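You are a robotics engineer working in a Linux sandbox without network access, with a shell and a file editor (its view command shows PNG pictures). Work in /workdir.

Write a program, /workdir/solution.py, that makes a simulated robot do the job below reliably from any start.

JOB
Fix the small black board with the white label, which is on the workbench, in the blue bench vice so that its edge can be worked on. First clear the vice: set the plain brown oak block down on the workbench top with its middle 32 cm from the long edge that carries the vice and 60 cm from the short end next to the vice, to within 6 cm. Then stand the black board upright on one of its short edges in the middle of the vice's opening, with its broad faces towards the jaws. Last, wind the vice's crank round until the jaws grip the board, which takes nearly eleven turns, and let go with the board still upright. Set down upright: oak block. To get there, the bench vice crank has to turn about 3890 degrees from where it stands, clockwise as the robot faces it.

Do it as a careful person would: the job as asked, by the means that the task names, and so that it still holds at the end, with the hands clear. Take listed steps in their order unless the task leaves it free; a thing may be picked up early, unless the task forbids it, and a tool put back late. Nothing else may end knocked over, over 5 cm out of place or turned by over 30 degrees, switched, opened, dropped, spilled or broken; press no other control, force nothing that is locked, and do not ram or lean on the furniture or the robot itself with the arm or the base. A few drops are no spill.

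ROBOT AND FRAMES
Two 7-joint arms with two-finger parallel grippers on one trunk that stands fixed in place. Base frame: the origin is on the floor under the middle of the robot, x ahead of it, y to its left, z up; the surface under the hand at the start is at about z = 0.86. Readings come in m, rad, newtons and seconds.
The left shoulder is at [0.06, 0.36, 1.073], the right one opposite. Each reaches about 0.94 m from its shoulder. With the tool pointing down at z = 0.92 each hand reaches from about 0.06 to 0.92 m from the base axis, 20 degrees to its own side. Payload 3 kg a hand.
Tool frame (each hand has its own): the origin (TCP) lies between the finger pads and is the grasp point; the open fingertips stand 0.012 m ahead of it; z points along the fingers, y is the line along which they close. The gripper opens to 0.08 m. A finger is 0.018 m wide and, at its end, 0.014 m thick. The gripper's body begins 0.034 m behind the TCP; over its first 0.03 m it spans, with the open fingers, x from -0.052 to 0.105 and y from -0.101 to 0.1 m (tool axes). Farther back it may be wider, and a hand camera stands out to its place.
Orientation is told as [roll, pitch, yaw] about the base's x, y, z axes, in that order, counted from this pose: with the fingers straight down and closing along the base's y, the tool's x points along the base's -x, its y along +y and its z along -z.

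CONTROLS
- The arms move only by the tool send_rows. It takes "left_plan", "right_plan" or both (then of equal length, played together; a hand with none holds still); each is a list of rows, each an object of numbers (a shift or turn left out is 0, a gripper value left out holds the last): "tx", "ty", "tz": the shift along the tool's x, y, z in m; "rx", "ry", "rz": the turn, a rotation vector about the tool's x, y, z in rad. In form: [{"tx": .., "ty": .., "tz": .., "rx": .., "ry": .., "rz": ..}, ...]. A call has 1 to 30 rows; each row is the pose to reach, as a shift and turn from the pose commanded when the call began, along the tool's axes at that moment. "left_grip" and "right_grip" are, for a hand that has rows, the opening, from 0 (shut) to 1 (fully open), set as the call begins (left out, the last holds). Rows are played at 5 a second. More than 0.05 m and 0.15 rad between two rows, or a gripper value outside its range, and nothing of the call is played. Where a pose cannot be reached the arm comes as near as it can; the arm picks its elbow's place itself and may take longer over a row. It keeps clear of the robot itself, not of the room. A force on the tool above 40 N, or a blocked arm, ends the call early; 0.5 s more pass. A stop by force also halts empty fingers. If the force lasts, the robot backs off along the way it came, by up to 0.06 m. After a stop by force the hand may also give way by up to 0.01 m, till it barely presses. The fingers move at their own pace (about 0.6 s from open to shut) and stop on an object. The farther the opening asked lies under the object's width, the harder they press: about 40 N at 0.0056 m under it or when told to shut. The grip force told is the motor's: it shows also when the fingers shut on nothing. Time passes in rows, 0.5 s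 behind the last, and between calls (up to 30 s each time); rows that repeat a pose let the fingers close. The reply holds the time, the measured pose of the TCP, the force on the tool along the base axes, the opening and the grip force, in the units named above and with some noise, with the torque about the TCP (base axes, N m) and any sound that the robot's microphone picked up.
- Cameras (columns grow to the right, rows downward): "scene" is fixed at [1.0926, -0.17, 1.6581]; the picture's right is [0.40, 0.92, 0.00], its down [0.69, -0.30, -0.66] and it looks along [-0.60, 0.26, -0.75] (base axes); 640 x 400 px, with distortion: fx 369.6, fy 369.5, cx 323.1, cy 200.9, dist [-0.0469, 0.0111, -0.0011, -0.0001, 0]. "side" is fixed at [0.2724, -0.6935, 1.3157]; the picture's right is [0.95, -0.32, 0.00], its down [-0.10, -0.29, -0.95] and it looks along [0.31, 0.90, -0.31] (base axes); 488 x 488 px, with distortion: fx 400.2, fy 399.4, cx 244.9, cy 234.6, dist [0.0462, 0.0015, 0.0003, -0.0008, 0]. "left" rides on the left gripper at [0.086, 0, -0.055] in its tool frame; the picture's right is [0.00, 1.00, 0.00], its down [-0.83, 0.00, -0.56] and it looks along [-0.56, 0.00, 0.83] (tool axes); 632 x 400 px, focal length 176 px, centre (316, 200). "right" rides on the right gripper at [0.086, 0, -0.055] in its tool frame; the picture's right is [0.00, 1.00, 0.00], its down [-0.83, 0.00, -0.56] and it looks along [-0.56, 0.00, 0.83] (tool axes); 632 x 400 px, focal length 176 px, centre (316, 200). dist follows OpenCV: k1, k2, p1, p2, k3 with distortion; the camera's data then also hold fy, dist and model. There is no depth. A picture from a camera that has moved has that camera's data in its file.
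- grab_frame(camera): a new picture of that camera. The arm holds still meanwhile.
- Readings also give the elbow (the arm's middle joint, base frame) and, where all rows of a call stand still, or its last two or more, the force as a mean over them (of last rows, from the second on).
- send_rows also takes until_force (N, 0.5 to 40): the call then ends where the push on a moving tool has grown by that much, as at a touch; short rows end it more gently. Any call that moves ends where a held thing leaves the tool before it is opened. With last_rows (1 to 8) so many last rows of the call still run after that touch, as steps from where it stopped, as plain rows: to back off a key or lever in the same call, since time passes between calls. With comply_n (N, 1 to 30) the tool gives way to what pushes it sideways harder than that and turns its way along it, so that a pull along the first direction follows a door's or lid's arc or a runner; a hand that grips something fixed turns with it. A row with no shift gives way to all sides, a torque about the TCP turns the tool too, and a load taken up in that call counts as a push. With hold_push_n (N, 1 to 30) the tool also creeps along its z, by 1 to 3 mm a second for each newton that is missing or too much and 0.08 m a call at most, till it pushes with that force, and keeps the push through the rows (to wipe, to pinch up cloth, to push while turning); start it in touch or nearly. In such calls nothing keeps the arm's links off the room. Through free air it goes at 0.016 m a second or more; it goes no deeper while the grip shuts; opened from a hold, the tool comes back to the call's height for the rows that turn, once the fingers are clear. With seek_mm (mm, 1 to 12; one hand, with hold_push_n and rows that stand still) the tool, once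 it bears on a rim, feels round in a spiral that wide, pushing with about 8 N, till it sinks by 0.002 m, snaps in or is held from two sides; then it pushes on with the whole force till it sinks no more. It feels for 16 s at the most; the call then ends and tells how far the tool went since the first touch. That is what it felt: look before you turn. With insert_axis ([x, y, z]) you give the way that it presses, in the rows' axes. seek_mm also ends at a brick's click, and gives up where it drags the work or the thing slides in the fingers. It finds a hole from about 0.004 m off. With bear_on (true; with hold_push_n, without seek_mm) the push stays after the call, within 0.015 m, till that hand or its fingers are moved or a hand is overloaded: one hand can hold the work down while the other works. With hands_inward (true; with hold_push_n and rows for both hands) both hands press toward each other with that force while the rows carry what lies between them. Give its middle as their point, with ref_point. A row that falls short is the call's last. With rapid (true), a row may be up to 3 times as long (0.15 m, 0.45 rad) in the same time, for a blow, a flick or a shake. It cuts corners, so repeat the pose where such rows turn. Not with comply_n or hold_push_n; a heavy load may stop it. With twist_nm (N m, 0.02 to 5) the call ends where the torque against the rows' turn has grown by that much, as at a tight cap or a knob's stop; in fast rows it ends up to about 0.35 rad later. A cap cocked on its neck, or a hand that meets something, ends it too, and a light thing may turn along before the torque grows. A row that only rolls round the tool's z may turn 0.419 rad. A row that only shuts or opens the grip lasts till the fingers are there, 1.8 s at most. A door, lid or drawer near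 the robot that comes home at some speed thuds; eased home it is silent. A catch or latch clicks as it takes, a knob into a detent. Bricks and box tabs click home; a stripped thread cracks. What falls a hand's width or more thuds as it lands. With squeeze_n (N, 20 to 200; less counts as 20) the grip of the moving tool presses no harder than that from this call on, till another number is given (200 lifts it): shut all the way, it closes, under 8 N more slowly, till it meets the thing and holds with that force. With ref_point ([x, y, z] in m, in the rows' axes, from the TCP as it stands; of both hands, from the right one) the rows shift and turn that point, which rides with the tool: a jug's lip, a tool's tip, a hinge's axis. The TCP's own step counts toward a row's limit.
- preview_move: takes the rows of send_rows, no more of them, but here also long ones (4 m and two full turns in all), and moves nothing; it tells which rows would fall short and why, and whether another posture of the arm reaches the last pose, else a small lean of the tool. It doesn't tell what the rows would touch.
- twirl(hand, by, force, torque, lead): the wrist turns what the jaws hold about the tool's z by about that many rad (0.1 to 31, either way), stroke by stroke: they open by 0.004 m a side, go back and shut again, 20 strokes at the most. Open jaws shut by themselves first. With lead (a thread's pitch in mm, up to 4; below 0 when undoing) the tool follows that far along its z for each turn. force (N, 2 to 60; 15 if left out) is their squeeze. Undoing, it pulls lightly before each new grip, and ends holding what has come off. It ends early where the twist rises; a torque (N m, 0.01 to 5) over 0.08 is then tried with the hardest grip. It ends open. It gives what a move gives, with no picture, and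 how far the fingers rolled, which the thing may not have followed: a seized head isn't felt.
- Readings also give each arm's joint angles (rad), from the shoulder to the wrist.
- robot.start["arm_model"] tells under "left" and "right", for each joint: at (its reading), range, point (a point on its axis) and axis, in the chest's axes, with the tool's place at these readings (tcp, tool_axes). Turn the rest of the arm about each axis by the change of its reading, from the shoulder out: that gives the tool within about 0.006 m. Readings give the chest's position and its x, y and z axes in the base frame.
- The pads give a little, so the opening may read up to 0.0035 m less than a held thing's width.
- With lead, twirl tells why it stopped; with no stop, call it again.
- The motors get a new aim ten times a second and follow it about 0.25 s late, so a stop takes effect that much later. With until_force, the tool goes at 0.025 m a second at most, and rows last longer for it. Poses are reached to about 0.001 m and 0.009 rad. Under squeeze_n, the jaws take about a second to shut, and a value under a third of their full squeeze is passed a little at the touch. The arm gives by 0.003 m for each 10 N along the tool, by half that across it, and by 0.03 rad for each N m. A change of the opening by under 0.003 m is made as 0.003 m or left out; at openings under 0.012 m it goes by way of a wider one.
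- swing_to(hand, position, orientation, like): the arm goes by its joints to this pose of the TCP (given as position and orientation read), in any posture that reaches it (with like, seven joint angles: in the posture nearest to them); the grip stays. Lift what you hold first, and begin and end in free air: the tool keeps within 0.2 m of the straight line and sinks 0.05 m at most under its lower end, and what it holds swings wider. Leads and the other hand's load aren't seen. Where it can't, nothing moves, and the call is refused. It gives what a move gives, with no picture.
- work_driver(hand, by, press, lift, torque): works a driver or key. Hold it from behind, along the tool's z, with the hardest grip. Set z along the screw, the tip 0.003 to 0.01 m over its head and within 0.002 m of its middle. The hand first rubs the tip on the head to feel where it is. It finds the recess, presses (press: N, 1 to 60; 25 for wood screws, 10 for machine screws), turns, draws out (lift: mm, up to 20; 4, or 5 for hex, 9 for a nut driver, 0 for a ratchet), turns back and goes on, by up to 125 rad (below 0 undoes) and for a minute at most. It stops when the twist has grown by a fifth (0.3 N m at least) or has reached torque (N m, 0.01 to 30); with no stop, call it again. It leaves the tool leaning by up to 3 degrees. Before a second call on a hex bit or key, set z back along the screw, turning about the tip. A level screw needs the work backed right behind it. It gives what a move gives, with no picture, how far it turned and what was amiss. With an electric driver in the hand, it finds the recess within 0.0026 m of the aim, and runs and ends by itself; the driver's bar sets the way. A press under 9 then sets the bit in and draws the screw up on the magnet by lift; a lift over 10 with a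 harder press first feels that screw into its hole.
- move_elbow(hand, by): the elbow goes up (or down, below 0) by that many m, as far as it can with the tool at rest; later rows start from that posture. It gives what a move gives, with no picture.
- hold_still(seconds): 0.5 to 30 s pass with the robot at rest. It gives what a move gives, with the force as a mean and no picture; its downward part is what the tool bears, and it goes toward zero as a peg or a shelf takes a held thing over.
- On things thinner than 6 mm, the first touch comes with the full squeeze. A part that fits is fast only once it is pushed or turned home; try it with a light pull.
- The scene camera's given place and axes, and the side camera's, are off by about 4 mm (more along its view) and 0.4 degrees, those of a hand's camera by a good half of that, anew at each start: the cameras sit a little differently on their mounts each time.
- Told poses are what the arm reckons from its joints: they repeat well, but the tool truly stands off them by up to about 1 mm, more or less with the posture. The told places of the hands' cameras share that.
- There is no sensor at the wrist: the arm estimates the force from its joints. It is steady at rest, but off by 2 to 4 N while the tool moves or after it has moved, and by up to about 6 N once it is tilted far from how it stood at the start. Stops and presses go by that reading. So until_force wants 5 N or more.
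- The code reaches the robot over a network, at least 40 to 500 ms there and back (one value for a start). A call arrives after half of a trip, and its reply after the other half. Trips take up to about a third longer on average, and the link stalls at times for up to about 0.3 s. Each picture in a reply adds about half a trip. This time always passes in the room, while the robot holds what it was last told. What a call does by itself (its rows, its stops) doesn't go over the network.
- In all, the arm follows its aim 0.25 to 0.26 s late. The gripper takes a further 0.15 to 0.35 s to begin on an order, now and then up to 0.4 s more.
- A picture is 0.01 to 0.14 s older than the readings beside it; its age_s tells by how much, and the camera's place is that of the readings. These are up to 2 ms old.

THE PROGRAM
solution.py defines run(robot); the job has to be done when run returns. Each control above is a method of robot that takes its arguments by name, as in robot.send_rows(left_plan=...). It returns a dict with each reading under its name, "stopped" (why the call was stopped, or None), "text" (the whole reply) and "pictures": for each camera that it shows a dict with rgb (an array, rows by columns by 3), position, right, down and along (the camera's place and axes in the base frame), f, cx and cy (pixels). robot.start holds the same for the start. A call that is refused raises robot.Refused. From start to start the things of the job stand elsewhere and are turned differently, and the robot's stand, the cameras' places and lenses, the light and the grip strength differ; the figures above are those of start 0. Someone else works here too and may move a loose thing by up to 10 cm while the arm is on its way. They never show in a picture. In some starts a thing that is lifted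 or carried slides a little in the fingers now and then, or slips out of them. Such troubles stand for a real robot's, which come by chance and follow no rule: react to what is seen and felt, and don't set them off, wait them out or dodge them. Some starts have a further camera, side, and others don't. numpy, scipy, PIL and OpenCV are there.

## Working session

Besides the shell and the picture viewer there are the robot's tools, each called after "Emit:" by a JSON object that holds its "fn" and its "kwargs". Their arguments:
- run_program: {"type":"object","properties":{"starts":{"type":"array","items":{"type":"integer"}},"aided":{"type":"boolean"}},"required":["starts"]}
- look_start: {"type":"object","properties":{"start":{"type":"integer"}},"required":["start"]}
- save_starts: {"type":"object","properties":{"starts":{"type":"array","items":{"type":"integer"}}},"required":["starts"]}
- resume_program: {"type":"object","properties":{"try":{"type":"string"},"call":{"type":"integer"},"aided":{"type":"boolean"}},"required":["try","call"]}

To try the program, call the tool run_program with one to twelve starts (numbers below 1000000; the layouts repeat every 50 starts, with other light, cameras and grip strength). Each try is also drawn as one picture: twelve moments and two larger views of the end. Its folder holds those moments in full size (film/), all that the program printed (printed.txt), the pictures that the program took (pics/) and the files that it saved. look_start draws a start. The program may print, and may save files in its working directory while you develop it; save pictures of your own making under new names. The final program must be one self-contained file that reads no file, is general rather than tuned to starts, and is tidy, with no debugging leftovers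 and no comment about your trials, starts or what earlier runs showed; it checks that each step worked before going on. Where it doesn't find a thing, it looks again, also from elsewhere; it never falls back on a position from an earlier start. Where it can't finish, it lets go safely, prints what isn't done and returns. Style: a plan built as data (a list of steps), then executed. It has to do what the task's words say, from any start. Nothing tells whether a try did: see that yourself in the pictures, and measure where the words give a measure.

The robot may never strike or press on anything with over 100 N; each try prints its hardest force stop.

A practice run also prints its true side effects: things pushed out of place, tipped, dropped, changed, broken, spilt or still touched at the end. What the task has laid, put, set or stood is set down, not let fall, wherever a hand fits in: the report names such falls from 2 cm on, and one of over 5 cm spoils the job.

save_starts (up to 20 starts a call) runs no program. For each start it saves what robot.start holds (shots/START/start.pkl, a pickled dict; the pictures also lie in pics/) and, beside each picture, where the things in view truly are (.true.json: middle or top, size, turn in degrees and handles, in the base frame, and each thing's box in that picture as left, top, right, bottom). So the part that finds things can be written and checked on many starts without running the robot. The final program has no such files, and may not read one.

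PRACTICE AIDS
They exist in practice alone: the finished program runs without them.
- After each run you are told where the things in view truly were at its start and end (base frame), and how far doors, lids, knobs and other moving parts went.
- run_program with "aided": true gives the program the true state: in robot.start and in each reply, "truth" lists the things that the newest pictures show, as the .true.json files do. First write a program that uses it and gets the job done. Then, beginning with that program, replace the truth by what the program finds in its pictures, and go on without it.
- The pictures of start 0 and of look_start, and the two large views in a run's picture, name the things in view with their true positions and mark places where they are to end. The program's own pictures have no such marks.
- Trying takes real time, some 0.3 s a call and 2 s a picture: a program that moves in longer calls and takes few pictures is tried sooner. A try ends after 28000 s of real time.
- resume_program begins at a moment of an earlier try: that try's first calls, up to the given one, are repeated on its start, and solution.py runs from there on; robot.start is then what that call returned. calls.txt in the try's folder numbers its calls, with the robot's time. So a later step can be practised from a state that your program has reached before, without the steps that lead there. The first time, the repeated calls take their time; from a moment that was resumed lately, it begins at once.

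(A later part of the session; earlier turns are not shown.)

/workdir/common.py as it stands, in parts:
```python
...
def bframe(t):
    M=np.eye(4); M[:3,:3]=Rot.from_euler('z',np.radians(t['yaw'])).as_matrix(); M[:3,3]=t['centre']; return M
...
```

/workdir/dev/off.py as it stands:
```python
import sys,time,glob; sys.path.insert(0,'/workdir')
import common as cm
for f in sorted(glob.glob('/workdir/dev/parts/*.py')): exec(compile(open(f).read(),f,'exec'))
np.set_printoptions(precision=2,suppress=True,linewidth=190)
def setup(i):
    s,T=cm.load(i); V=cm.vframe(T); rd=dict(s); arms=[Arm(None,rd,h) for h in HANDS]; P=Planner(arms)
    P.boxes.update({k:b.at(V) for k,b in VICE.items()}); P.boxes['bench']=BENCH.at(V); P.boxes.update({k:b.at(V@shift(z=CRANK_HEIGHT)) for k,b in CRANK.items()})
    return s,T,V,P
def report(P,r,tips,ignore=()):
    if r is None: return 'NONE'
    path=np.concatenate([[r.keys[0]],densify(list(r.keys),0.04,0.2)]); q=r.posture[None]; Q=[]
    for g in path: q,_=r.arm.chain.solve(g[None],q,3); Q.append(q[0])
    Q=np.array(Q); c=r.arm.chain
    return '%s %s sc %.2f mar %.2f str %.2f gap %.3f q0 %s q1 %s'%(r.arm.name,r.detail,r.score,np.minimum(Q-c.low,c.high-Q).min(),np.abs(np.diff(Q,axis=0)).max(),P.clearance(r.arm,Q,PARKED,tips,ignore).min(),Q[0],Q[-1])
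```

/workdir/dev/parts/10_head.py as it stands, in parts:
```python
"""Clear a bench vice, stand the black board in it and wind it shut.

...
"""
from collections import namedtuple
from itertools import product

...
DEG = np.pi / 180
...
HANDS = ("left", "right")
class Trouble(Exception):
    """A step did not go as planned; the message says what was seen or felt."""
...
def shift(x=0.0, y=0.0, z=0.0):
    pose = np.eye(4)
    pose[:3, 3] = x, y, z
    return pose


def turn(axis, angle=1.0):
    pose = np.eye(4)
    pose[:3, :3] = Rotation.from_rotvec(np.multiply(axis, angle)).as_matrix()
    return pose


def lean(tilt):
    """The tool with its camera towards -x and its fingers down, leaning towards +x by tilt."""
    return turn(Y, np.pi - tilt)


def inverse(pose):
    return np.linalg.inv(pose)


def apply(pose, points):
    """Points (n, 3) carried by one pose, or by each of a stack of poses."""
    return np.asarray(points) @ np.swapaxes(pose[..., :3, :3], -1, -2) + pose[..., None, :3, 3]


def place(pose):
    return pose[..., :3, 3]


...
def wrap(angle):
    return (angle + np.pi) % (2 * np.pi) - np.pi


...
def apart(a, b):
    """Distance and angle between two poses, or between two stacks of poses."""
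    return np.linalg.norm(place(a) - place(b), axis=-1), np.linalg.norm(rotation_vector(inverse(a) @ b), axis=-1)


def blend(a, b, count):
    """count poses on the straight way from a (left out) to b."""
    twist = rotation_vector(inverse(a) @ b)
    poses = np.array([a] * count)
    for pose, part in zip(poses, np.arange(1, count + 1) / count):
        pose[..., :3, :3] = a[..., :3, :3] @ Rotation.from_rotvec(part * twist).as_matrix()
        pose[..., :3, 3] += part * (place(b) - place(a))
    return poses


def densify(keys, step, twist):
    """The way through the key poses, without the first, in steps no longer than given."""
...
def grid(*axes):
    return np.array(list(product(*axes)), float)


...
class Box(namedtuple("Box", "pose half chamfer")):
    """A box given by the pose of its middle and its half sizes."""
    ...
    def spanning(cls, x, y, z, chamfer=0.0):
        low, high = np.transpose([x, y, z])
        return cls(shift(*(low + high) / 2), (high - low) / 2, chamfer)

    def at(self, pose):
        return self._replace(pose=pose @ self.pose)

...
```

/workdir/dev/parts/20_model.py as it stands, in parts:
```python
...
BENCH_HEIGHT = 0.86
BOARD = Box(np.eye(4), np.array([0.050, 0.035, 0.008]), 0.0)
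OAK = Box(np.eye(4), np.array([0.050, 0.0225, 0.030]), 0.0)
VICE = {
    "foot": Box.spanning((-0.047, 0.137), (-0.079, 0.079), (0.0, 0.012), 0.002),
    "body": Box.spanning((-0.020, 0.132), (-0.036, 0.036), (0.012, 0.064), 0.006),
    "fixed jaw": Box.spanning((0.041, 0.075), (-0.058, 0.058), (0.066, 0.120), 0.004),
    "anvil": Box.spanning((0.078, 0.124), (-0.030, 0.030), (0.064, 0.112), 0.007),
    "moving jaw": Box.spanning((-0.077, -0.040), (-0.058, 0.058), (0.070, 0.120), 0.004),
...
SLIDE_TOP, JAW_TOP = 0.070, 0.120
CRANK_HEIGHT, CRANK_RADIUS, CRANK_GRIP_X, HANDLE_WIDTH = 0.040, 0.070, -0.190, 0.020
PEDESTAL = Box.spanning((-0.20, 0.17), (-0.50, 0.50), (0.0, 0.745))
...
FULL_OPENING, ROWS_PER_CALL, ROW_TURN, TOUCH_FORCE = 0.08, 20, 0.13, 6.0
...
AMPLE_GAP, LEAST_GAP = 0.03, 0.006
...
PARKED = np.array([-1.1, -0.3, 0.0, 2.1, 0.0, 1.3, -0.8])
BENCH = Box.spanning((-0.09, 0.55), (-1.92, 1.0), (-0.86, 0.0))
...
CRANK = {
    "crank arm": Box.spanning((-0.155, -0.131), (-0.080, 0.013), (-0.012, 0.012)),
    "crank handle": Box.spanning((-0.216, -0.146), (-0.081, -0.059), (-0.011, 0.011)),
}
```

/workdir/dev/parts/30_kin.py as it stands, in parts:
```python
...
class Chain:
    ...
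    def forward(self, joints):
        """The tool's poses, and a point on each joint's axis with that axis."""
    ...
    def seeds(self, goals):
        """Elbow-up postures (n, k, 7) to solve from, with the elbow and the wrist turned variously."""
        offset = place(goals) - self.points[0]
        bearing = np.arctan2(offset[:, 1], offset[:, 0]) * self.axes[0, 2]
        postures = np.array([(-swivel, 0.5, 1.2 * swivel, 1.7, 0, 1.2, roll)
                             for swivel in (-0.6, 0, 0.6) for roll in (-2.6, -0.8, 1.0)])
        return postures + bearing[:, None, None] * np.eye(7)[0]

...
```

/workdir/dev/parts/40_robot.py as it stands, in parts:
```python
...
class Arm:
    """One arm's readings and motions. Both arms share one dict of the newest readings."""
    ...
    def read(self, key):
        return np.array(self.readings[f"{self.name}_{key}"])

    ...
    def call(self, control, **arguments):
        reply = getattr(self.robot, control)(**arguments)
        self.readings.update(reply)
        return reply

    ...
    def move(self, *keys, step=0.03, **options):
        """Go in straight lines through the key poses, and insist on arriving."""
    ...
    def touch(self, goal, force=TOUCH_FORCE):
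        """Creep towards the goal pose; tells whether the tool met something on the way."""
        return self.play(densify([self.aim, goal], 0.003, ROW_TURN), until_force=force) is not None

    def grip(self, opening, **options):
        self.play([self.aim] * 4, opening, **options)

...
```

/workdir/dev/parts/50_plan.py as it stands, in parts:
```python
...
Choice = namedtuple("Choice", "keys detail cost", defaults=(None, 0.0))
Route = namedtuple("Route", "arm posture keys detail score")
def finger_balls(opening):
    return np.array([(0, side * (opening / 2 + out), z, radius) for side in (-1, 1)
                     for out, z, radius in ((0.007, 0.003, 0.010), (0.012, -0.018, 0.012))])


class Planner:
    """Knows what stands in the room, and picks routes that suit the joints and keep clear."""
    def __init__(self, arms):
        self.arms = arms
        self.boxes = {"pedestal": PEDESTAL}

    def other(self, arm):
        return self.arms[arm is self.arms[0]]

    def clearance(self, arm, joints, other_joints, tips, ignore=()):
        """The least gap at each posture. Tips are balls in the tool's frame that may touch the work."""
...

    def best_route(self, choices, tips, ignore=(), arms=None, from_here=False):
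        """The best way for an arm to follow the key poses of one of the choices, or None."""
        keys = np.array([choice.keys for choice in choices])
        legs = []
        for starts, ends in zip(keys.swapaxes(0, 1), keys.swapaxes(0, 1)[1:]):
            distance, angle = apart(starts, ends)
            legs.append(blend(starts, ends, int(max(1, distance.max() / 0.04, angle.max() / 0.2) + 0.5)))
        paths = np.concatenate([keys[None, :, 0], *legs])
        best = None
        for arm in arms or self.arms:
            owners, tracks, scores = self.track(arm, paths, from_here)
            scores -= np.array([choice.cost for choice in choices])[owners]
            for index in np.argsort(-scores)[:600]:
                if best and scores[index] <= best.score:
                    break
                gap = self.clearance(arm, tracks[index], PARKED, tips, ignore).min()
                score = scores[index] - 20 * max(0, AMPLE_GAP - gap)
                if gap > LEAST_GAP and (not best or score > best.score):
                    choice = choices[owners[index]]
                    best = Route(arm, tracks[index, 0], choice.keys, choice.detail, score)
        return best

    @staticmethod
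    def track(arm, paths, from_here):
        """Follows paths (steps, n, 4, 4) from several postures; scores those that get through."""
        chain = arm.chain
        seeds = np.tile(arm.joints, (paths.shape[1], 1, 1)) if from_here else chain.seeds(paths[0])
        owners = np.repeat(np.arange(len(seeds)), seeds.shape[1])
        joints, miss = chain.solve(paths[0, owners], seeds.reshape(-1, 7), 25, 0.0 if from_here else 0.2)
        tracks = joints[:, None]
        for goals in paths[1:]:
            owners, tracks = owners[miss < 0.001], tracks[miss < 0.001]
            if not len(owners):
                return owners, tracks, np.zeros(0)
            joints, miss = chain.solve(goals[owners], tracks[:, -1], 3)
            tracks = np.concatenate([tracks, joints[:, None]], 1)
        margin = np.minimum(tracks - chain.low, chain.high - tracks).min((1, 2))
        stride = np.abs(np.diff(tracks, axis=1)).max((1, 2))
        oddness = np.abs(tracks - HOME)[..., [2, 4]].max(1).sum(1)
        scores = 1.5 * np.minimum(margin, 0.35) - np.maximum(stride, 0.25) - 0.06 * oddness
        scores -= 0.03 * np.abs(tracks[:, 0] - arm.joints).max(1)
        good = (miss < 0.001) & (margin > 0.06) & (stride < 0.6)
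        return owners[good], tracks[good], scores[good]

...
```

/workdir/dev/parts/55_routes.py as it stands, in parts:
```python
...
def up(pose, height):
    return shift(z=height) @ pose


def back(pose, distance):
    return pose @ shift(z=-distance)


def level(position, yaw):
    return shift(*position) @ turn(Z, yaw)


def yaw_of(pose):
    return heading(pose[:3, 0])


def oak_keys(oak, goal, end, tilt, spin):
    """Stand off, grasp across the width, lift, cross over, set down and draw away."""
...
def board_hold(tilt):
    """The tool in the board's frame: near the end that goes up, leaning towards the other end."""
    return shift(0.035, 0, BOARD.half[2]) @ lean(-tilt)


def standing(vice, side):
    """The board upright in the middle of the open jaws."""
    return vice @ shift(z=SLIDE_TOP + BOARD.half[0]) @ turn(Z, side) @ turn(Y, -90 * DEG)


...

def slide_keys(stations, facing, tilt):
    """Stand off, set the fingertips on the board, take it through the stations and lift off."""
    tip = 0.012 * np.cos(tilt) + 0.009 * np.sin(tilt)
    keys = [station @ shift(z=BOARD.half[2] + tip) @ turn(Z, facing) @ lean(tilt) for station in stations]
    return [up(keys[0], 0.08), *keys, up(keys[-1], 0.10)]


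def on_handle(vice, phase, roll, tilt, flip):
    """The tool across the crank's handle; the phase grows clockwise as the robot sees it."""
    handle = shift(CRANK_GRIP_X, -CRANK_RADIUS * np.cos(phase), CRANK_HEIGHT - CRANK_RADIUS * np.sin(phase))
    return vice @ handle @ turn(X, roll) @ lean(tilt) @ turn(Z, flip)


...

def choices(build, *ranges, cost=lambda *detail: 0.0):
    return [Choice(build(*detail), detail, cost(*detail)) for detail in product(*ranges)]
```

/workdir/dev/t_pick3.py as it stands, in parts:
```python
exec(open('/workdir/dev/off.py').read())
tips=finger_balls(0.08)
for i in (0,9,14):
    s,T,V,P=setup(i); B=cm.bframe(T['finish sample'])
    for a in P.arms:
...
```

```bash
cd /workdir; python3 - <<'EOF'
p='dev/parts/50_plan.py'; s=open(p).read()
a=s.index('    def best_route'); b=s.index('    @staticmethod')
s=s[:a]+'''    def routes(self, choices, tips, ignore=(), floor=-np.inf):
        """Clear ways for an arm to follow the key poses of one of the choices, the best first."""
        keys = np.array([choice.keys for choice in choices]).swapaxes(0, 1)
        paths = [keys[:1]]
        for starts, ends in zip(keys, keys[1:]):
            distance, angle = apart(starts, ends)
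            paths.append(blend(starts, ends, round(max(1, distance.max() / 0.04, angle.max() / 0.2))))
        queue = [(choices[owner].cost - score, False, next(self.tickets), arm, track, choices[owner])
                 for arm in self.arms for owner, track, score in zip(*self.track(arm, np.concatenate(paths)))]
        heapq.heapify(queue)
        while queue and -queue[0][0] > floor:
            cost, checked, ticket, arm, track, choice = heapq.heappop(queue)
            if checked:
                yield Route(arm, track[0], choice.keys, choice.detail, -cost)
            elif (gap := self.clearance(arm, track, PARKED, tips, ignore).min()) > LEAST_GAP:
                heapq.heappush(queue, (cost + 20 * max(0, AMPLE_GAP - gap), True, ticket, arm, track, choice))

    def best_route(self, *arguments, **options):
        return next(self.routes(*arguments, **options), None)

'''+s[b:]
s=s.replace("def track(arm, paths, from_here):","def track(arm, paths):")
s=s.replace("seeds = np.tile(arm.joints, (paths.shape[1], 1, 1)) if from_here else chain.seeds(paths[0])",
 "seeds = np.concatenate([chain.seeds(paths[0]), np.tile(arm.joints, (paths.shape[1], 1, 1))], 1)")
s=s.replace("25, 0.0 if from_here else 0.2)","25, 0.2)")
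s=s.replace('''        self.boxes = {"pedestal": PEDESTAL}
''','''        self.boxes = {"pedestal": PEDESTAL}
        self.tickets = count()
''')
open(p,'w').write(s)
p='dev/parts/10_head.py'; s=open(p).read()
s=s.replace("from collections import namedtuple\nfrom itertools import product","import heapq\nfrom collections import namedtuple\nfrom itertools import count, product")
s=s.replace('''def blend(a, b, count):
    """count poses on''','''def blend(a, b, number):
    """So many poses on''').replace("[a] * count","[a] * number").replace("np.arange(1, count + 1) / count","np.arange(1, number + 1) / number")
open(p,'w').write(s)
p='dev/parts/55_routes.py'; s=open(p).read()
a=s.index('def standing'); b=s.index('def slide_keys')
s=s[:a]+'''def standing(vice):
    """The board upright in the middle of the open jaws."""
    return vice @ shift(z=SLIDE_TOP + BOARD.half[0]) @ turn(Y, -90 * DEG)


def board_keys(board, vice, end, tilt, long_way):
    """Stand off, grasp, lift, turn upright on the way, come down into the vice and draw away."""
    grasp, rest = board @ turn(Z, end) @ board_hold(tilt), standing(vice) @ board_hold(tilt)
    spin = wrap(yaw_of(vice) - yaw_of(board) - end)
    spin -= long_way * np.copysign(2 * np.pi, spin)
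    over = up(rest, 0.085)
    middle = level([*(place(grasp) + place(over))[:2] / 2, over[2, 3]], yaw_of(board) + end + spin / 2) @ lean(0)
    return [up(grasp, 0.06), grasp, up(grasp, 0.135), middle, over, rest, up(back(rest, 0.035), 0.06)]


'''+s[b:]
s=s.replace('''def choices(''','''def view_keys(point, distance, facing, tilt):
    """The tool placed so that its camera has the point in the clear upper middle of its picture."""
    tool = level(point, facing) @ lean(tilt)
    return [tool @ shift(*-(HAND_CAMERA + distance * CLEAR_SIGHT))] * 2


def choices(''')
open(p,'w').write(s)
EOF
cat >> dev/parts/20_model.py <<'EOF'
HAND_CAMERA, CLEAR_SIGHT = np.array([0.086, 0, -0.055]), np.array([-0.407, 0, 0.914])
THINGS = {"oak block": OAK, "black board": BOARD}
OAK_FROM_EDGE, OAK_FROM_END, OAK_TOLERANCE = 0.32, 0.60, 0.05
WIND_ANGLE, GRIP_FORCE = 3890 * DEG, 22.0
EOF
cat > dev/parts/70_job.py <<'EOF'


# ---------------------------------------------------------------- the job

class Job:
    """What is known about the scene, and the actions that the plan is made of."""

    def __init__(self, robot):
        readings = dict(robot.start)
        self.arms = [Arm(robot, readings, name) for name in HANDS]
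        self.planner = Planner(self.arms)
        self.sight = Sight(self.arms, readings["pictures"])
        self.vice = self.oak_goal = None
        self.poses = dict.fromkeys(THINGS)
        self.phase = self.wound = 0.0
        self.gripped = self.finished = False
        self.way_back = None

    # ------------------------------------------------------------ moving and looking

    def swing(self, arm, posture, goal=None):
        way = self.planner.way(arm, posture)
        poses = arm.chain.forward(np.array(way))[0]
        if goal is not None:
            poses[-1] = goal
        for posture, pose in zip(way, poses):
            arm.swing(posture, pose)

    def park(self, arm):
        if np.abs(arm.joints - PARKED).max() > 0.25:
            self.swing(arm, PARKED)

    def enter(self, route, opening=FULL_OPENING):
        """Bring the route's arm to its first key pose, with the other arm out of the way."""
        if route is None:
            raise Trouble("no arm has a clear way for this")
        self.park(self.planner.other(route.arm))
        self.swing(route.arm, route.posture, route.keys[0])
        if abs(route.arm.opening - opening) > 0.003:
            route.arm.grip(opening)
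        return route.arm

    def view(self, point, distance, facings=(0, -45, 45, -90, 90)):
        """Take a hand's camera to look at a point."""
        yaw = yaw_of(self.vice)
        options = choices(lambda facing, tilt: view_keys(point, distance, yaw + facing, tilt),
                          np.radians(facings), np.radians([-15, 5, 25]),
                          cost=lambda facing, tilt: 0.3 * abs(facing) + 0.5 * abs(tilt + 15 * DEG))
        return self.sight.look(self.enter(self.planner.best_route(options, finger_balls(FULL_OPENING))))

    def place_vice(self, vice, bench=BENCH):
        self.vice = vice
        self.planner.boxes.update({name: box.at(vice) for name, box in {**VICE, "bench": bench}.items()})
        self.place_crank(self.phase)

    def place_crank(self, phase):
        self.phase = phase
        self.planner.boxes.update({name: box.at(crank_pose(self.vice, phase)) for name, box in CRANK.items()})

    def note(self, thing, pose):
        self.poses[thing] = pose
        self.planner.boxes.pop(thing, None)
        if pose is not None:
            self.planner.boxes[thing] = THINGS[thing].at(pose)

    def spot(self, thing, views):
        """Find a loose thing in pictures just taken; where they don't show it, look from elsewhere."""
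        last = self.poses[thing]
        stations = [] if last is None else [(place(last), 0.28, (0, -45, 45)), (place(last), 0.22, (-90, 90, -60, 60))]
        stations += [(point, 0.34) for point in apply(self.vice, SEARCH_POINTS)]
        for station in [None, *stations]:
            try:
                views = views if station is None else [self.view(*station), self.sight.look_from_scene()]
            except Trouble:
                continue
            pose = self.sight.find(thing, views, self.vice, last, self.poses) if views else None
            if pose is not None:
                self.note(thing, pose)
                self.planner.boxes["clutter"] = self.sight.clutter(self.vice, self.poses)
                return station is None
        self.note(thing, None)
        raise Trouble(f"the {thing} is nowhere to be seen")

    def confirm(self, thing, arm, within):
        """Look again from where the arm stands, in case the thing is not where the route has it."""
        expected = self.poses[thing]
        if not self.spot(thing, [self.sight.look(arm)]):
            raise Trouble(f"the {thing} was not where it had been")
        distance, angle = apart(expected, self.poses[thing])
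        if distance > within or angle > 15 * within:
            raise Trouble(f"the {thing} lies {distance * 1000:.0f} mm and {angle / DEG:.0f} degrees from where it was seen")

    # ------------------------------------------------------------ holding things

    def take(self, arm, thing, width):
        arm.grip(0.0)
        if abs(arm.opening - width) > 0.005:
            raise Trouble(f"the fingers shut to {arm.opening * 1000:.0f} mm instead of on the {thing}")
        self.way_back = arm.aim

    def set_down(self, arm, rest, slack):
        """Lower what the hand holds until it is felt to stand, within slack of the expected height."""
        arm.move(up(rest, slack), step=0.015)
        if not arm.touch(up(rest, -slack)) or arm.opening < 0.01:
            raise Trouble("nothing was felt under the load" if arm.opening > 0.01 else "the load slipped out")

    def release(self, arm, away):
        arm.grip(FULL_OPENING)
        self.way_back = None
        arm.move(up(arm.aim, 0.002), away, step=0.015)

    def let_go(self):
        """After trouble: put a load back where it was taken, open the fingers and draw away."""
        for arm in self.arms:
            if self.way_back is not None and arm.opening > 0.01 and arm.read("grip_force") > 8:
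                height = max(arm.pose[2, 3], self.way_back[2, 3] + 0.03)
                arm.play(densify([arm.aim, up(arm.aim, height - arm.aim[2, 3]),
                                  up(self.way_back, height - self.way_back[2, 3]), up(self.way_back, 0.03)],
                                 0.02, ROW_TURN))
                arm.touch(up(arm.aim, -0.06))
            if arm.opening < FULL_OPENING - 0.003:
                arm.grip(FULL_OPENING)
            if self.planner.is_hemmed_in(arm):
                arm.play(densify([arm.aim, up(back(arm.aim, 0.03), 0.015), up(back(arm.aim, 0.04), 0.06)], 0.015, ROW_TURN))
            arm.aim = arm.pose
        self.way_back = None

    # ------------------------------------------------------------ the steps

    def survey(self):
        """Find the vice roughly in the first pictures, then measure it and the bench from close by."""
        self.place_vice(self.sight.find_vice())
        self.note("oak block", self.vice @ shift(z=JAW_TOP + OAK.half[2]))
        views = [self.view(point, 0.34) for point in apply(self.vice, SEARCH_POINTS[:2])]
        vice, edge, end = self.sight.measure(self.vice, views)
        self.phase = self.sight.crank_phase(vice, views)
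        self.place_vice(vice, Box.spanning((edge, edge + 0.64), (-2.0, 1.0), (-BENCH_HEIGHT, 0.0)))
        for thing in THINGS:
            self.spot(thing, views)
        self.oak_goal = apply(vice, [(edge + OAK_FROM_EDGE, end - np.copysign(OAK_FROM_END, end), OAK.half[2])])[0]

    def move_oak(self):
        if self.poses["oak block"] is None:
            self.spot("oak block", [])
        oak = self.poses["oak block"]
        if oak[2, 2] < 0.9:
            raise Trouble("the oak block has tipped over")
        nudges = [np.zeros(3), *(0.025 * turn(Z, angle)[:3, 0] for angle in np.arange(8) * 45 * DEG)]

        def cost(nudge, end, tilt, spin):
            room = self.planner.room_for(OAK.at(level(self.oak_goal + nudge, yaw_of(oak) + spin)), "oak block")
            return 0.05 * abs(spin) + 0.1 * abs(tilt) + 4 * np.linalg.norm(nudge) + 30 * max(0, 0.04 - room)

        options = choices(lambda nudge, *detail: oak_keys(oak, self.oak_goal + nudge, *detail),
                          nudges, (0, np.pi), np.radians([-20, 0, 15, 30]), np.radians([-90, -45, 0, 45, 90]), cost=cost)
        route = self.planner.best_route(options, finger_balls(FULL_OPENING), ignore=("oak block",))
        arm = self.enter(route)
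        self.confirm("oak block", arm, 0.02)
        nudge, *detail = route.detail
        standoff, grasp, lifted, over, rest, away = oak_keys(self.poses["oak block"], self.oak_goal + nudge, *detail)
        arm.move(standoff, up(grasp, 0.045))
        if arm.touch(grasp, 10.0):
            raise Trouble("a finger met something on the way down to the oak block")
        self.take(arm, "oak block", 2 * OAK.half[1])
        try:
            arm.move(lifted, step=0.015)
            arm.move(over)
            self.set_down(arm, rest, 0.025)
        finally:
            self.note("oak block", arm.pose @ inverse(grasp) @ self.poses["oak block"])
        self.release(arm, away)
        self.spot("oak block", [self.sight.look(arm)])

    def pick_choices(self, board, tilts=(34, 40, 46), cost=0.0):
        return choices(lambda *detail: board_keys(board, self.vice, *detail), (0, np.pi), np.radians(tilts), (0, 1),
                       cost=lambda end, tilt, long_way: cost + 0.1 * long_way)

    def stand_board(self):
        if self.poses["black board"] is None:
            self.spot("black board", [])
        board = self.poses["black board"]
        route = self.planner.best_route(self.pick_choices(board), finger_balls(FULL_OPENING),
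                                        ignore=("black board",), floor=-0.35)
        if route is None:
            return self.slide_board()
        arm = self.enter(route)
        self.confirm("black board", arm, 0.02)
        arm.move(up(board_keys(self.poses["black board"], self.vice, *route.detail)[1], 0.03))
        self.confirm("black board", arm, 0.01)
        _, grasp, lifted, middle, over, rest, away = board_keys(self.poses["black board"], self.vice, *route.detail)
        arm.move(up(grasp, 0.024))
        if not arm.touch(up(grasp, -0.012)) or arm.pose[2, 3] > grasp[2, 3] + 0.008:
            raise Trouble("the fingertips did not come down on the bench beside the board")
        arm.move(up(arm.aim, 0.001))
        self.take(arm, "black board", 2 * BOARD.half[1])
        hold = inverse(arm.pose) @ self.poses["black board"] @ turn(Z, route.detail[0])
        try:
            self.sight.held(self.sight.look(arm), hold)
            arm.move(lifted, step=0.02)
            arm.move(middle, over)
            hold = self.sight.held(self.sight.look(arm), hold)
            rest = standing(self.vice) @ inverse(hold)
            arm.move(up(rest, 0.085))
            self.set_down(arm, rest, 0.012)
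            self.sight.held(self.sight.look(arm), hold)
        finally:
            self.note("black board", arm.pose @ hold)
        self.release(arm, up(back(rest, 0.035), 0.06))
        self.spot("black board", [self.sight.look(arm)])

    def slide_board(self):
        """Draw the board over the bench with the fingertips to where it can be picked up."""
        board = self.poses["black board"]
        options = []
        for via, goal in self.planner.slides(board, self.vice):
            length = np.linalg.norm(via - place(board)) + np.linalg.norm(goal - via)
            for spin in np.radians([-90, -60, -30, 0, 30, 60]):
                stations = [board, level(via, yaw_of(board)), level(goal, yaw_of(board) + spin)]
                options += [choice._replace(detail=stations) for choice in
                            self.pick_choices(stations[-1], [40], 0.4 * length + 0.06 * abs(spin))[::2]]
        tried, route = set(), None
        for pick in self.planner.routes(options, finger_balls(FULL_OPENING), ignore=("black board",), floor=-0.6):
            if id(pick.detail) not in tried:
                tried.add(id(pick.detail))
                holds = choices(lambda *detail: slide_keys(pick.detail, *detail), np.arange(12) * 30 * DEG,
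                                np.radians([-35, -20, 0, 20]), cost=lambda facing, tilt: 0.2 * abs(tilt))
                if route := self.planner.best_route(holds, finger_balls(SLIDE_OPENING), ("black board",), floor=-0.4):
                    break
        arm = self.enter(route)
        self.confirm("black board", arm, 0.02)
        _, contact, *stations, _ = slide_keys([self.poses["black board"], *pick.detail[1:]], *route.detail)
        arm.move(up(contact, 0.015), opening=SLIDE_OPENING)
        if not arm.touch(up(contact, -0.008)):
            raise Trouble("the fingertips did not meet the board")
        down = (-Z @ arm.aim[:3, :3]).tolist()
        stations = [up(station, arm.aim[2, 3] - contact[2, 3]) for station in stations]
        stopped = arm.play(densify([arm.aim, *stations], 0.012, 0.07), hold_push_n=8, insert_axis=down)
        arm.aim = arm.pose
        self.note("black board", pick.detail[-1])
        if stopped:
            raise Trouble(f"sliding the board was stopped ({stopped})")
        arm.move(up(arm.aim, 0.10), step=0.02)
        arm.grip(FULL_OPENING)
        self.spot("black board", [self.sight.look(arm)])

    def wind(self):
        self.gripped = True

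    def finish(self):
        for arm in self.arms:
            self.park(arm)
        self.finished = True

    # ------------------------------------------------------------ the checks

    def is_surveyed(self):
        return self.oak_goal is not None

    def oak_is_placed(self):
        oak = self.poses["oak block"]
        return (self.is_surveyed() and oak is not None and oak[2, 2] > 0.98
                and np.linalg.norm(place(oak) - self.oak_goal) < OAK_TOLERANCE)

    def board_is_standing(self):
        if self.poses["black board"] is None:
            return False
        board = inverse(self.vice) @ self.poses["black board"]
        return abs(board[2, 0]) > 0.99 and abs(board[0, 2]) > 0.95 and abs(board[1, 3]) < 0.012 and abs(board[0, 3]) < 0.04

    def board_is_gripped(self):
        return self.gripped and self.board_is_standing()

    def hands_are_clear(self):
        return self.finished


Step = namedtuple("Step", "aim action is_done")
PLAN = [
    Step("find the vice, the bench's edges and the things", Job.survey, Job.is_surveyed),
    Step("set the oak block down at its place", Job.move_oak, Job.oak_is_placed),
    Step("stand the black board in the vice", Job.stand_board, Job.board_is_standing),
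    Step("wind the crank until the jaws grip the board", Job.wind, Job.board_is_gripped),
    Step("take the hands clear", Job.finish, Job.hands_are_clear),
]


def run(robot):
    """Works at the first step of the plan that is not yet seen to be done, until none is left."""
    job = Job(robot)
    attempts = dict.fromkeys(PLAN, 0)
    while pending := [step for step in PLAN if not step.is_done(job)]:
        step = pending[0]
        attempts[step] += 1
        if attempts[step] > MOST_ATTEMPTS:
            print("Not done:", "; ".join(step.aim for step in pending))
            return
        print("Step:", step.aim)
        try:
            step.action(job)
        except (Trouble, robot.Refused) as trouble:
            print("Trouble:", trouble)
            job.let_go()
    print("The board stands gripped in the vice, and the oak block is at its place.")
EOF
cat >> dev/parts/20_model.py <<'EOF'
SEARCH_POINTS = np.array([(-0.02, 0, 0), (0.2, -0.25, 0), (0.25, 0, 0), (0.2, -0.5, 0), (0.0, -0.3, 0)])
SLIDE_OPENING, MOST_ATTEMPTS = 0.044, 8
EOF
cat >> dev/parts/55_routes.py <<'EOF'


def crank_pose(vice, phase):
    return vice @ shift(z=CRANK_HEIGHT) @ turn(X, phase)
EOF
cat >> dev/parts/50_plan.py <<'EOF'

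    def is_hemmed_in(self, arm):
        tips = apply(arm.pose, finger_balls(FULL_OPENING)[:, :3])
        return min(box.distance(tips).min() for box in self.boxes.values()) < 0.04

    def free_radius(self, points, mover):
        """How far points just over the bench are from all that stands on it, but the mover."""
        return np.min([box.distance(points) for name, box in self.boxes.items() if name not in ("bench", mover)], 0)

    def room_for(self, box, mover):
        outline = grid((-1, -0.5, 0, 0.5, 1), (-1, 0, 1), (-0.8,)) * box.half
        return self.free_radius(apply(box.pose, outline), mover).min()

    def slides(self, board, vice):
        """Places to which the board can be slid, each with a point to pass through on the way."""
        spots = apply(vice, grid(np.arange(0, 0.36, 0.05), np.arange(-0.45, 0.11, 0.05), BOARD.half[2:]))
        start, part = place(board), np.linspace(0, 1, 20)[:, None]
        wanted = np.linalg.norm(BOARD.half) + 0.015
        least = min(wanted, self.free_radius(start[None], "black board")[0] - 0.001)
        spots = spots[self.free_radius(spots, "black board") > wanted]
        for goal in spots:
            vias = np.vstack([(start + goal) / 2, spots])
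            first = self.free_radius(start + part * (vias[:, None] - start), "black board").min(1) > least
            second = self.free_radius(goal + part * (vias[:, None] - goal), "black board").min(1) > wanted - 0.005
            lengths = np.linalg.norm(vias - start, axis=1) + np.linalg.norm(vias - goal, axis=1)
            if (first & second).any():
                yield vias[np.argmin(np.where(first & second, lengths - 1e-6 * (np.arange(len(vias)) == 0), np.inf))], goal
EOF
cat > dev/truth_sight.py <<'EOF'


import pickle
np.set_printoptions(precision=3, suppress=True, linewidth=190)
NAMES = {"oak block": "oak block for the vice", "black board": "finish sample"}
class Many:
    def __init__(s, boxes): s.boxes = boxes
    def distance(s, p): return np.min([b.distance(p) for b in s.boxes], 0)
class Sight:
    def __init__(s, arms, pictures):
        s.arms = arms; s.rd = arms[0].readings; s.all = {}; s.k = 0; s.note(); s.save(pictures, 'start')
    def note(s):
        s.now = {t['name']: t for t in s.rd.get('truth') or []}; s.all.update(s.now)
    def save(s, pics, tag):
        s.k += 1
        d = {k: v for k, v in s.rd.items() if k not in ('pictures', 'text')}; d['pictures'] = pics; d['all'] = dict(s.all)
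        pickle.dump(d, open(f'g_{s.k:02d}_{tag}.pkl', 'wb'))
    def grab(s, name):
        import inspect
        r = s.arms[0].call('grab_frame', camera=name); s.note()
        s.save(r['pictures'], name + '_' + inspect.stack()[2].function); return dict(s.now)
    def look(s, arm): return s.grab(arm.name)
    def look_from_scene(s): return s.grab('scene')
    def find_vice(s):
        v = s.all['vice throat']; return level([*v['top'][:2], 0.86], v['yaw'] * DEG)
    def measure(s, vice, views): return vice, -0.09, 0.18
    def crank_phase(s, vice, views): return 0.0
    def clutter(s, vice, poses):
        b = [Box.spanning((-0.05, 0.17), (-0.625, -0.535), (0, 0.05)).at(vice)]
        for n in ('rubber mallet', 'tape measure'):
            t = s.all.get(n)
            if t and 'size' in t: b.append(Box(level(t['centre'], t['yaw'] * DEG), np.array(t['size']) / 2, 0))
        return Many(b)
    def find(s, thing, views, vice, last, poses):
        t = next((v[NAMES[thing]] for v in views[::-1] if NAMES[thing] in v), None)
        if t is None: return None
        print('   truth %.0f' % s.rd['clock'], thing, t['centre'], t['yaw'], t['tilt'], t['foot_top_z'])
        if thing == 'black board' and t['tilt'] > 80:
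            return shift(*t['centre']) @ shift(*-place(standing(vice))) @ standing(vice)
        yaw = t['yaw'] * DEG
        if last is not None and abs(wrap(yaw - yaw_of(last))) > np.pi / 2: yaw += np.pi
        return level(t['centre'], yaw) @ turn(X, t['tilt'] * DEG)
    def held(s, view, hold):
        t = view.get('finish sample'); arm = max(s.arms, key=lambda a: a.read('grip_force'))
        e = arm.pose @ hold
        print('   held %.0f' % s.rd['clock'], t and (1000 * (t['centre'] - place(e)), t['tilt'], round(np.degrees(np.arccos(abs(e[2, 2]))), 1)), arm.opening, arm.read('grip_force'))
        return hold

_enter = Job.enter
def enter(self, route, *a):
    if route: print('   route', route.arm.name, 'score %.2f' % route.score, [np.round(d, 2) for d in route.detail], route.posture)
    return _enter(self, route, *a)
Job.enter = enter
_play = Arm.play
def play(self, poses, *a, **k):
    r = _play(self, poses, *a, **k)
    if r or 'reach' in self.readings['text'] or 'leant' in self.readings['text'] or 'sound' in self.readings['text'] or 'heard' in self.readings['text']:
        print('   stop %.0f' % self.readings['clock'], (r or '')[:70], place(self.pose), self.opening, [l for l in self.readings['text'].split('\n') if any(w in l for w in ('reach', 'leant', 'sound', 'heard'))])
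    return r
Arm.play = play
EOF
cat > dev/t_slide.py <<'EOF'
exec(open('/workdir/dev/off.py').read())
class Done(Exception): pass
def enter(self,route,*a):
    print(route and (route.arm.name,round(route.score,2),np.round(np.degrees(route.detail)),np.round(apply(inverse(self.vice),place(np.array(route.keys[1:4])))[:,:2],2).tolist() if len(route.keys)==5 else 'pick',
        round(wrap(yaw_of(route.keys[3])-yaw_of(route.keys[1]))/DEG)),end=' '); raise Done
Job.enter=enter
class Sight:
    def __init__(s,*a): pass
for i in range(40):
    s,T,V,P=setup(i)
    class R: start=s
    j=Job(R); j.place_vice(V); j.note('black board',cm.bframe(T['finish sample'])); j.note('oak block',V@shift(0.23,-0.42,0.03))
    j.planner.boxes['drawer']=Box.spanning((-0.05,0.17),(-0.625,-0.535),(0,0.05)).at(V)
    t=time.time(); print(i,end=' ')
    try: j.stand_board()
    except Done: print('%.0fs'%(time.time()-t))
EOF
timeout 570 python3 dev/t_slide.py | sed 's/np.float64//g; s/array//g'
```

```text
0 ('left', (0.14), ([120.,  20.]), [[0.24, -0.21], [0.12, -0.28], [0.0, -0.35]], 0) 5s
1 ('right', (-0.12), ([ 60., -35.]), [[0.26, -0.25], [0.21, -0.25], [0.15, -0.25]], 0) 5s
2 ('left', (-0.25), ([ 90., -20.]), [[0.32, -0.03], [0.23, -0.14], [0.15, -0.25]], 0) 5s
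3 ('right', (0.14), ([90., 20.]), [[0.24, -0.27], [0.2, -0.26], [0.15, -0.25]], 0) 5s
4 ('left', (0.16), ([120.,  20.]), [[0.21, -0.21], [0.1, -0.25], [0.0, -0.3]], 0) 6s
5 ('right', (0.26), ([120.,   0.]), [[0.07, -0.28], [0.03, -0.34], [0.0, -0.4]], 0) 5s
6 ('left', (-0.02), ([ 90., -35.]), [[0.26, -0.07], [0.25, -0.1], [0.0, -0.25]], 0) 5s
7 None 19s
8 Traceback (most recent call last):
  File "/workdir/dev/t_slide.py", line 15, in <module>
    try: j.stand_board()
         ~~~~~~~~~~~~~^^
  File "/workdir/dev/parts/70_job.py", line 185, in stand_board
    return self.slide_board()
           ~~~~~~~~~~~~~~~~^^
  File "/workdir/dev/parts/70_job.py", line 222, in slide_board
    for pick in self.planner.routes(options, finger_balls(FULL_OPENING), ignore=("black board",), floor=-0.6):
                ~~~~~~~~~~~~~~~~~~~^^^^^^^^^^^^^^^^^^^^^^^^^^^^^^^^^^^^^^^^^^^^^^^^^^^^^^^^^^^^^^^^^^^^^^^^^^
  File "/workdir/dev/parts/50_plan.py", line 42, in routes
    keys = np.array([choice.keys for choice in choices]).swapaxes(0, 1)
numpy.exceptions.AxisError: axis2: axis 1 is out of bounds for array of dimension 1
```

```bash
cd /workdir; python3 - <<'EOF'
p='dev/parts/55_routes.py'; s=open(p).read()
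a=s.index('def slide_keys'); b=s.index('def on_handle')
s=s[:a]+'''def slide_keys(stations, facing, tilt, short):
    """Stand off, set the fingertips on the board, take it through the stations and lift off."""
    tip = 0.012 * np.cos(tilt) + 0.009 * abs(np.sin(tilt))
    hold = turn(Z, facing) @ shift(-short * np.sign(tilt), 0, BOARD.half[2] + tip) @ lean(tilt)
    keys = [station @ hold for station in stations]
    return [back(keys[0], 0.07), *keys, up(keys[-1], 0.10)]


'''+s[b:]
open(p,'w').write(s)
p='dev/parts/50_plan.py'; s=open(p).read()
s=s.replace('''        keys = np.array([choice.keys''','''        if not choices:
            return
        keys = np.array([choice.keys''')
a=s.index('    def free_radius')
s=s[:a]+'''    def free_radius(self, points, ignore):
        """How far points just over the bench are from all that stands on it."""
        return np.min([box.distance(points) for name, box in self.boxes.items() if name not in ("bench", *ignore)], 0)

    def room_for(self, box, ignore):
        outline = grid((-1, -0.5, 0, 0.5, 1), (-1, 0, 1), (-0.8,)) * box.half
        return self.free_radius(apply(box.pose, outline), ignore).min()

    def slides(self, start, spots, ignore):
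        """Those spots to which the board can be slid, each with a point to pass through on the way."""
        wanted = np.linalg.norm(BOARD.half) + 0.012
        least = min(wanted, self.free_radius(start[None], ignore)[0] - 0.001)
        spots = spots[self.free_radius(spots, ignore) > wanted]
        part = np.linspace(0, 1, 20)[:, None]
        for goal in spots:
            vias = np.vstack([(start + goal) / 2, spots])
            first = self.free_radius(start + part * (vias[:, None] - start), ignore).min(1) > least
            second = self.free_radius(goal + part * (vias[:, None] - goal), ignore).min(1) > wanted - 0.004
            lengths = np.linalg.norm(vias - start, axis=1) + np.linalg.norm(vias - goal, axis=1)
            lengths[1:] += 0.01
            lengths[~(first & second)] = np.inf
            if np.isfinite(lengths.min()):
                yield vias[lengths.argmin()], goal, lengths.min()
'''
open(p,'w').write(s)
p='dev/parts/70_job.py'; s=open(p).read()
a=s.index('    def pick_choices'); b=s.index('        arm = self.enter(route)\n        self.confirm("black board", arm, 0.02)\n        arm.move(up(board_keys')
s=s[:a]+'''    def plan_pick(self):
        board = self.poses["black board"]
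        options = choices(lambda *detail: board_keys(board, self.vice, *detail),
                          (0, np.pi), np.radians([34, 40, 46]), (0, 1), cost=lambda end, tilt, long_way: 0.1 * long_way)
        return self.planner.best_route(options, finger_balls(FULL_OPENING), THINGS, floor=-0.35)

    def plan_slide(self, absent):
        """A route that slides the board to where it can be picked up, as if one thing were absent."""
        board, ignore = self.poses["black board"], ("black board", absent)
        picks = []
        for via, goal, length in self.planner.slides(place(board), apply(self.vice, SLIDE_SPOTS), ignore):
            for spin, end in product(np.radians([-90, -60, -30, 0, 30, 60]), (0, np.pi)):
                stations = [level(via, yaw_of(board)), level(goal, yaw_of(board) + spin)]
                if self.planner.room_for(BOARD.at(stations[-1]), THINGS) > 0.03:
                    keys = board_keys(stations[-1], self.vice, end, 40 * DEG, 0)
                    picks.append(Choice(keys, stations, 0.7 * length + 0.08 * abs(spin)))
        tried = set()
        for pick in self.planner.routes(picks, finger_balls(FULL_OPENING), THINGS, floor=-0.7):
            if id(pick.detail) not in tried and len(tried) < 25:
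                tried.add(id(pick.detail))
                holds = choices(lambda stations, *hold: slide_keys([board, *stations], *hold), [pick.detail],
                                np.arange(18) * 20 * DEG, np.radians([-36, -27, -15, 0, 15, 25]), (0, 0.02),
                                cost=lambda stations, facing, tilt, short: 0.2 * abs(tilt) + 3 * short)
                if route := self.planner.best_route(holds, finger_balls(SLIDE_OPENING), ignore, floor=-0.65):
                    return route
        return None

    def stand_board(self):
        if self.poses["black board"] is None:
            self.spot("black board", [])
        route = self.plan_pick()
        if route is None:
            return self.slide_board(self.plan_slide("oak's place"))
'''+s[b:]
a=s.index('    def slide_board'); b=s.index('        arm.move(up(contact, 0.015)')
s=s[:a]+'''    def slide_board(self, route):
        """Draw the board over the bench with the fingertips to where it can be picked up."""
        arm = self.enter(route)
        self.confirm("black board", arm, 0.02)
        way, *hold = route.detail
        _, contact, *stations, _ = slide_keys([self.poses["black board"], *way], *hold)
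'''+s[b:]
s=s.replace('self.note("black board", pick.detail[-1])','self.note("black board", way[-1])')
s=s.replace('''yaw_of(oak) + spin)), "oak block")''','''yaw_of(oak) + spin)), OAK_BOXES)''')
s=s.replace('''finger_balls(FULL_OPENING), ignore=("oak block",))
''','''finger_balls(FULL_OPENING), OAK_BOXES)
        if route and not self.board_is_standing() and self.poses["black board"] is not None:
            nudge, _, _, spin = route.detail
            self.planner.boxes["oak's place"] = OAK.at(level(self.oak_goal + nudge, yaw_of(oak) + spin))
            if not (self.plan_pick() or self.plan_slide("oak block")) and (slide := self.plan_slide("oak's place")):
                return self.slide_board(slide)
''')
s=s.replace('''        self.release(arm, away)
        self.spot("oak block", [self.sight.look(arm)])
''','''        self.release(arm, away)
        self.spot("oak block", [self.sight.look(arm)])
        self.planner.boxes["oak's place"] = self.planner.boxes["oak block"]
''')
open(p,'w').write(s)
p='dev/parts/20_model.py'; s=open(p).read()
s=s.replace("SLIDE_OPENING, MOST_ATTEMPTS = 0.044, 8","SLIDE_OPENING, MOST_ATTEMPTS = 0.032, 8\nOAK_BOXES = (\"oak block\", \"oak's place\")\nSLIDE_SPOTS = grid(np.arange(0.02, 0.36, 0.045), np.arange(-0.45, 0.11, 0.05), BOARD.half[2:])")
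open(p,'w').write(s)
EOF
cat > dev/t_slide.py <<'EOF'
exec(open('/workdir/dev/off.py').read())
class Sight:
    def __init__(s,*a): pass
def show(j,r):
    return r and (r.arm.name,round(r.score,2),np.round(np.degrees(r.detail[1:3])).tolist(),r.detail[3],np.round(apply(inverse(j.vice),place(np.array(r.keys[1:4])))[:,:2],2).tolist(),round(wrap(yaw_of(r.keys[3])-yaw_of(r.keys[1]))/DEG))
for i in map(int,sys.argv[1:]):
    s,T,V,P=setup(i)
    class R: start=s
    j=Job(R); j.place_vice(V); j.note('black board',cm.bframe(T['finish sample'])); j.note('oak block',V@shift(0,0,0.15))
    j.planner.boxes["oak's place"]=OAK.at(V@shift(0.23,-0.42,0.03))
    j.planner.boxes['drawer']=Box.spanning((-0.05,0.17),(-0.625,-0.535),(0,0.05)).at(V)
    t=time.time(); r=j.plan_pick()
    if r: print(i,'pick',r.arm.name,round(r.score,2)); continue
    r=j.plan_slide('oak block')
    print(i,'late',show(j,r)) if r else print(i,'EARLY',show(j,j.plan_slide("oak's place")))
    sys.stdout.flush()
EOF
(timeout 570 python3 dev/t_slide.py $(seq 0 19) > v/o1.txt 2>&1 &  timeout 570 python3 dev/t_slide.py $(seq 20 39) > v/o2.txt 2>&1; wait); cat v/o1.txt v/o2.txt | sed 's/np.float64//g; s/array//g'
```

```text
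0 late ('left', (0.12), [100.0, 15.0], 0, [[0.24, -0.21], [0.15, -0.23], [0.07, -0.25]], 30)
1 late ('right', (-0.0), [260.0, 25.0], 0.02, [[0.24, -0.25], [0.19, -0.25], [0.14, -0.25]], 0)
2 late ('left', (-0.36), [280.0, 25.0], 0, [[0.32, -0.03], [0.21, -0.12], [0.11, -0.2]], 0)
3 late ('right', (0.19), [100.0, 15.0], 0, [[0.24, -0.27], [0.18, -0.26], [0.11, -0.25]], 0)
4 late ('left', (0.19), [160.0, 15.0], 0, [[0.21, -0.21], [0.18, -0.23], [0.16, -0.25]], -30)
5 late ('right', (0.25), [120.0, 0.0], 0, [[0.07, -0.28], [0.07, -0.29], [0.07, -0.3]], 30)
6 late ('left', (0.07), [0.0, -15.0], 0, [[0.26, -0.07], [0.11, -0.2], [0.02, -0.25]], 0)
7 late ('left', (-0.18), [320.0, 25.0], 0.02, [[0.3, -0.12], [0.22, -0.18], [0.14, -0.26]], 60)
8 EARLY ('right', (-0.11), [280.0, -27.0], 0.02, [[0.33, -0.45], [0.19, -0.4], [0.05, -0.35]], 0)
9 pick right -0.12
10 pick right -0.19
11 pick right -0.05
12 pick right -0.08
13 pick right -0.09
14 pick right -0.08
15 late ('right', (0.25), [240.0, 0.0], 0, [[0.22, -0.14], [0.21, -0.17], [0.2, -0.2]], 0)
16 late ('left', (0.19), [40.0, 15.0], 0, [[0.21, -0.22], [0.14, -0.23], [0.07, -0.25]], 0)
17 late ('right', (0.16), [280.0, 15.0], 0, [[0.05, -0.14], [0.06, -0.17], [0.06, -0.2]], 0)
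18 late ('right', (0.17), [100.0, 15.0], 0, [[0.21, -0.29], [0.18, -0.27], [0.16, -0.25]], 60)
19 late ('left', (0.01), [0.0, -27.0], 0.02, [[0.28, -0.13], [0.19, -0.17], [0.11, -0.22]], 60)
20 late ('left', (-0.13), [0.0, -27.0], 0.02, [[0.29, -0.12], [0.19, -0.16], [0.11, -0.22]], 60)
21 pick right -0.09
22 pick right -0.18
23 pick right -0.04
24 pick right -0.16
25 late ('left', (0.17), [100.0, 15.0], 0, [[0.19, -0.18], [0.15, -0.19], [0.11, -0.2]], 30)
26 late ('left', (0.19), [120.0, 0.0], 0, [[0.18, -0.21], [0.14, -0.23], [0.11, -0.25]], 30)
27 late ('left', (0.18), [240.0, 0.0], 0, [[0.11, -0.15], [0.06, -0.2], [0.02, -0.25]], -60)
28 pick right -0.08
29 late ('right', (0.24), [20.0, 0.0], 0, [[0.27, -0.02], [0.26, -0.09], [0.24, -0.15]], 0)
30 late ('left', (0.09), [40.0, -15.0], 0, [[0.27, 0.07], [0.24, -0.05], [0.11, -0.25]], 0)
31 pick right -0.33
32 late ('left', (-0.14), [260.0, 0.0], 0, [[0.2, 0.04], [0.2, -0.15], [0.07, -0.25]], 0)
33 late ('left', (0.15), [260.0, -15.0], 0, [[0.15, -0.14], [0.11, -0.17], [0.07, -0.2]], -30)
34 pick right -0.27
35 late ('left', (-0.2), [120.0, -36.0], 0.02, [[0.3, -0.21], [0.17, -0.23], [0.05, -0.26]], 30)
36 pick right -0.12
37 pick right -0.16
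38 pick right -0.11
39 late ('left', (0.2), [300.0, 0.0], 0, [[0.13, -0.24], [0.08, -0.25], [0.02, -0.25]], -30)
```

```bash
cd /workdir; cat dev/parts/*.py dev/truth_sight.py > solution.py; python3 -c "import solution"
```

```text
(no output)
```

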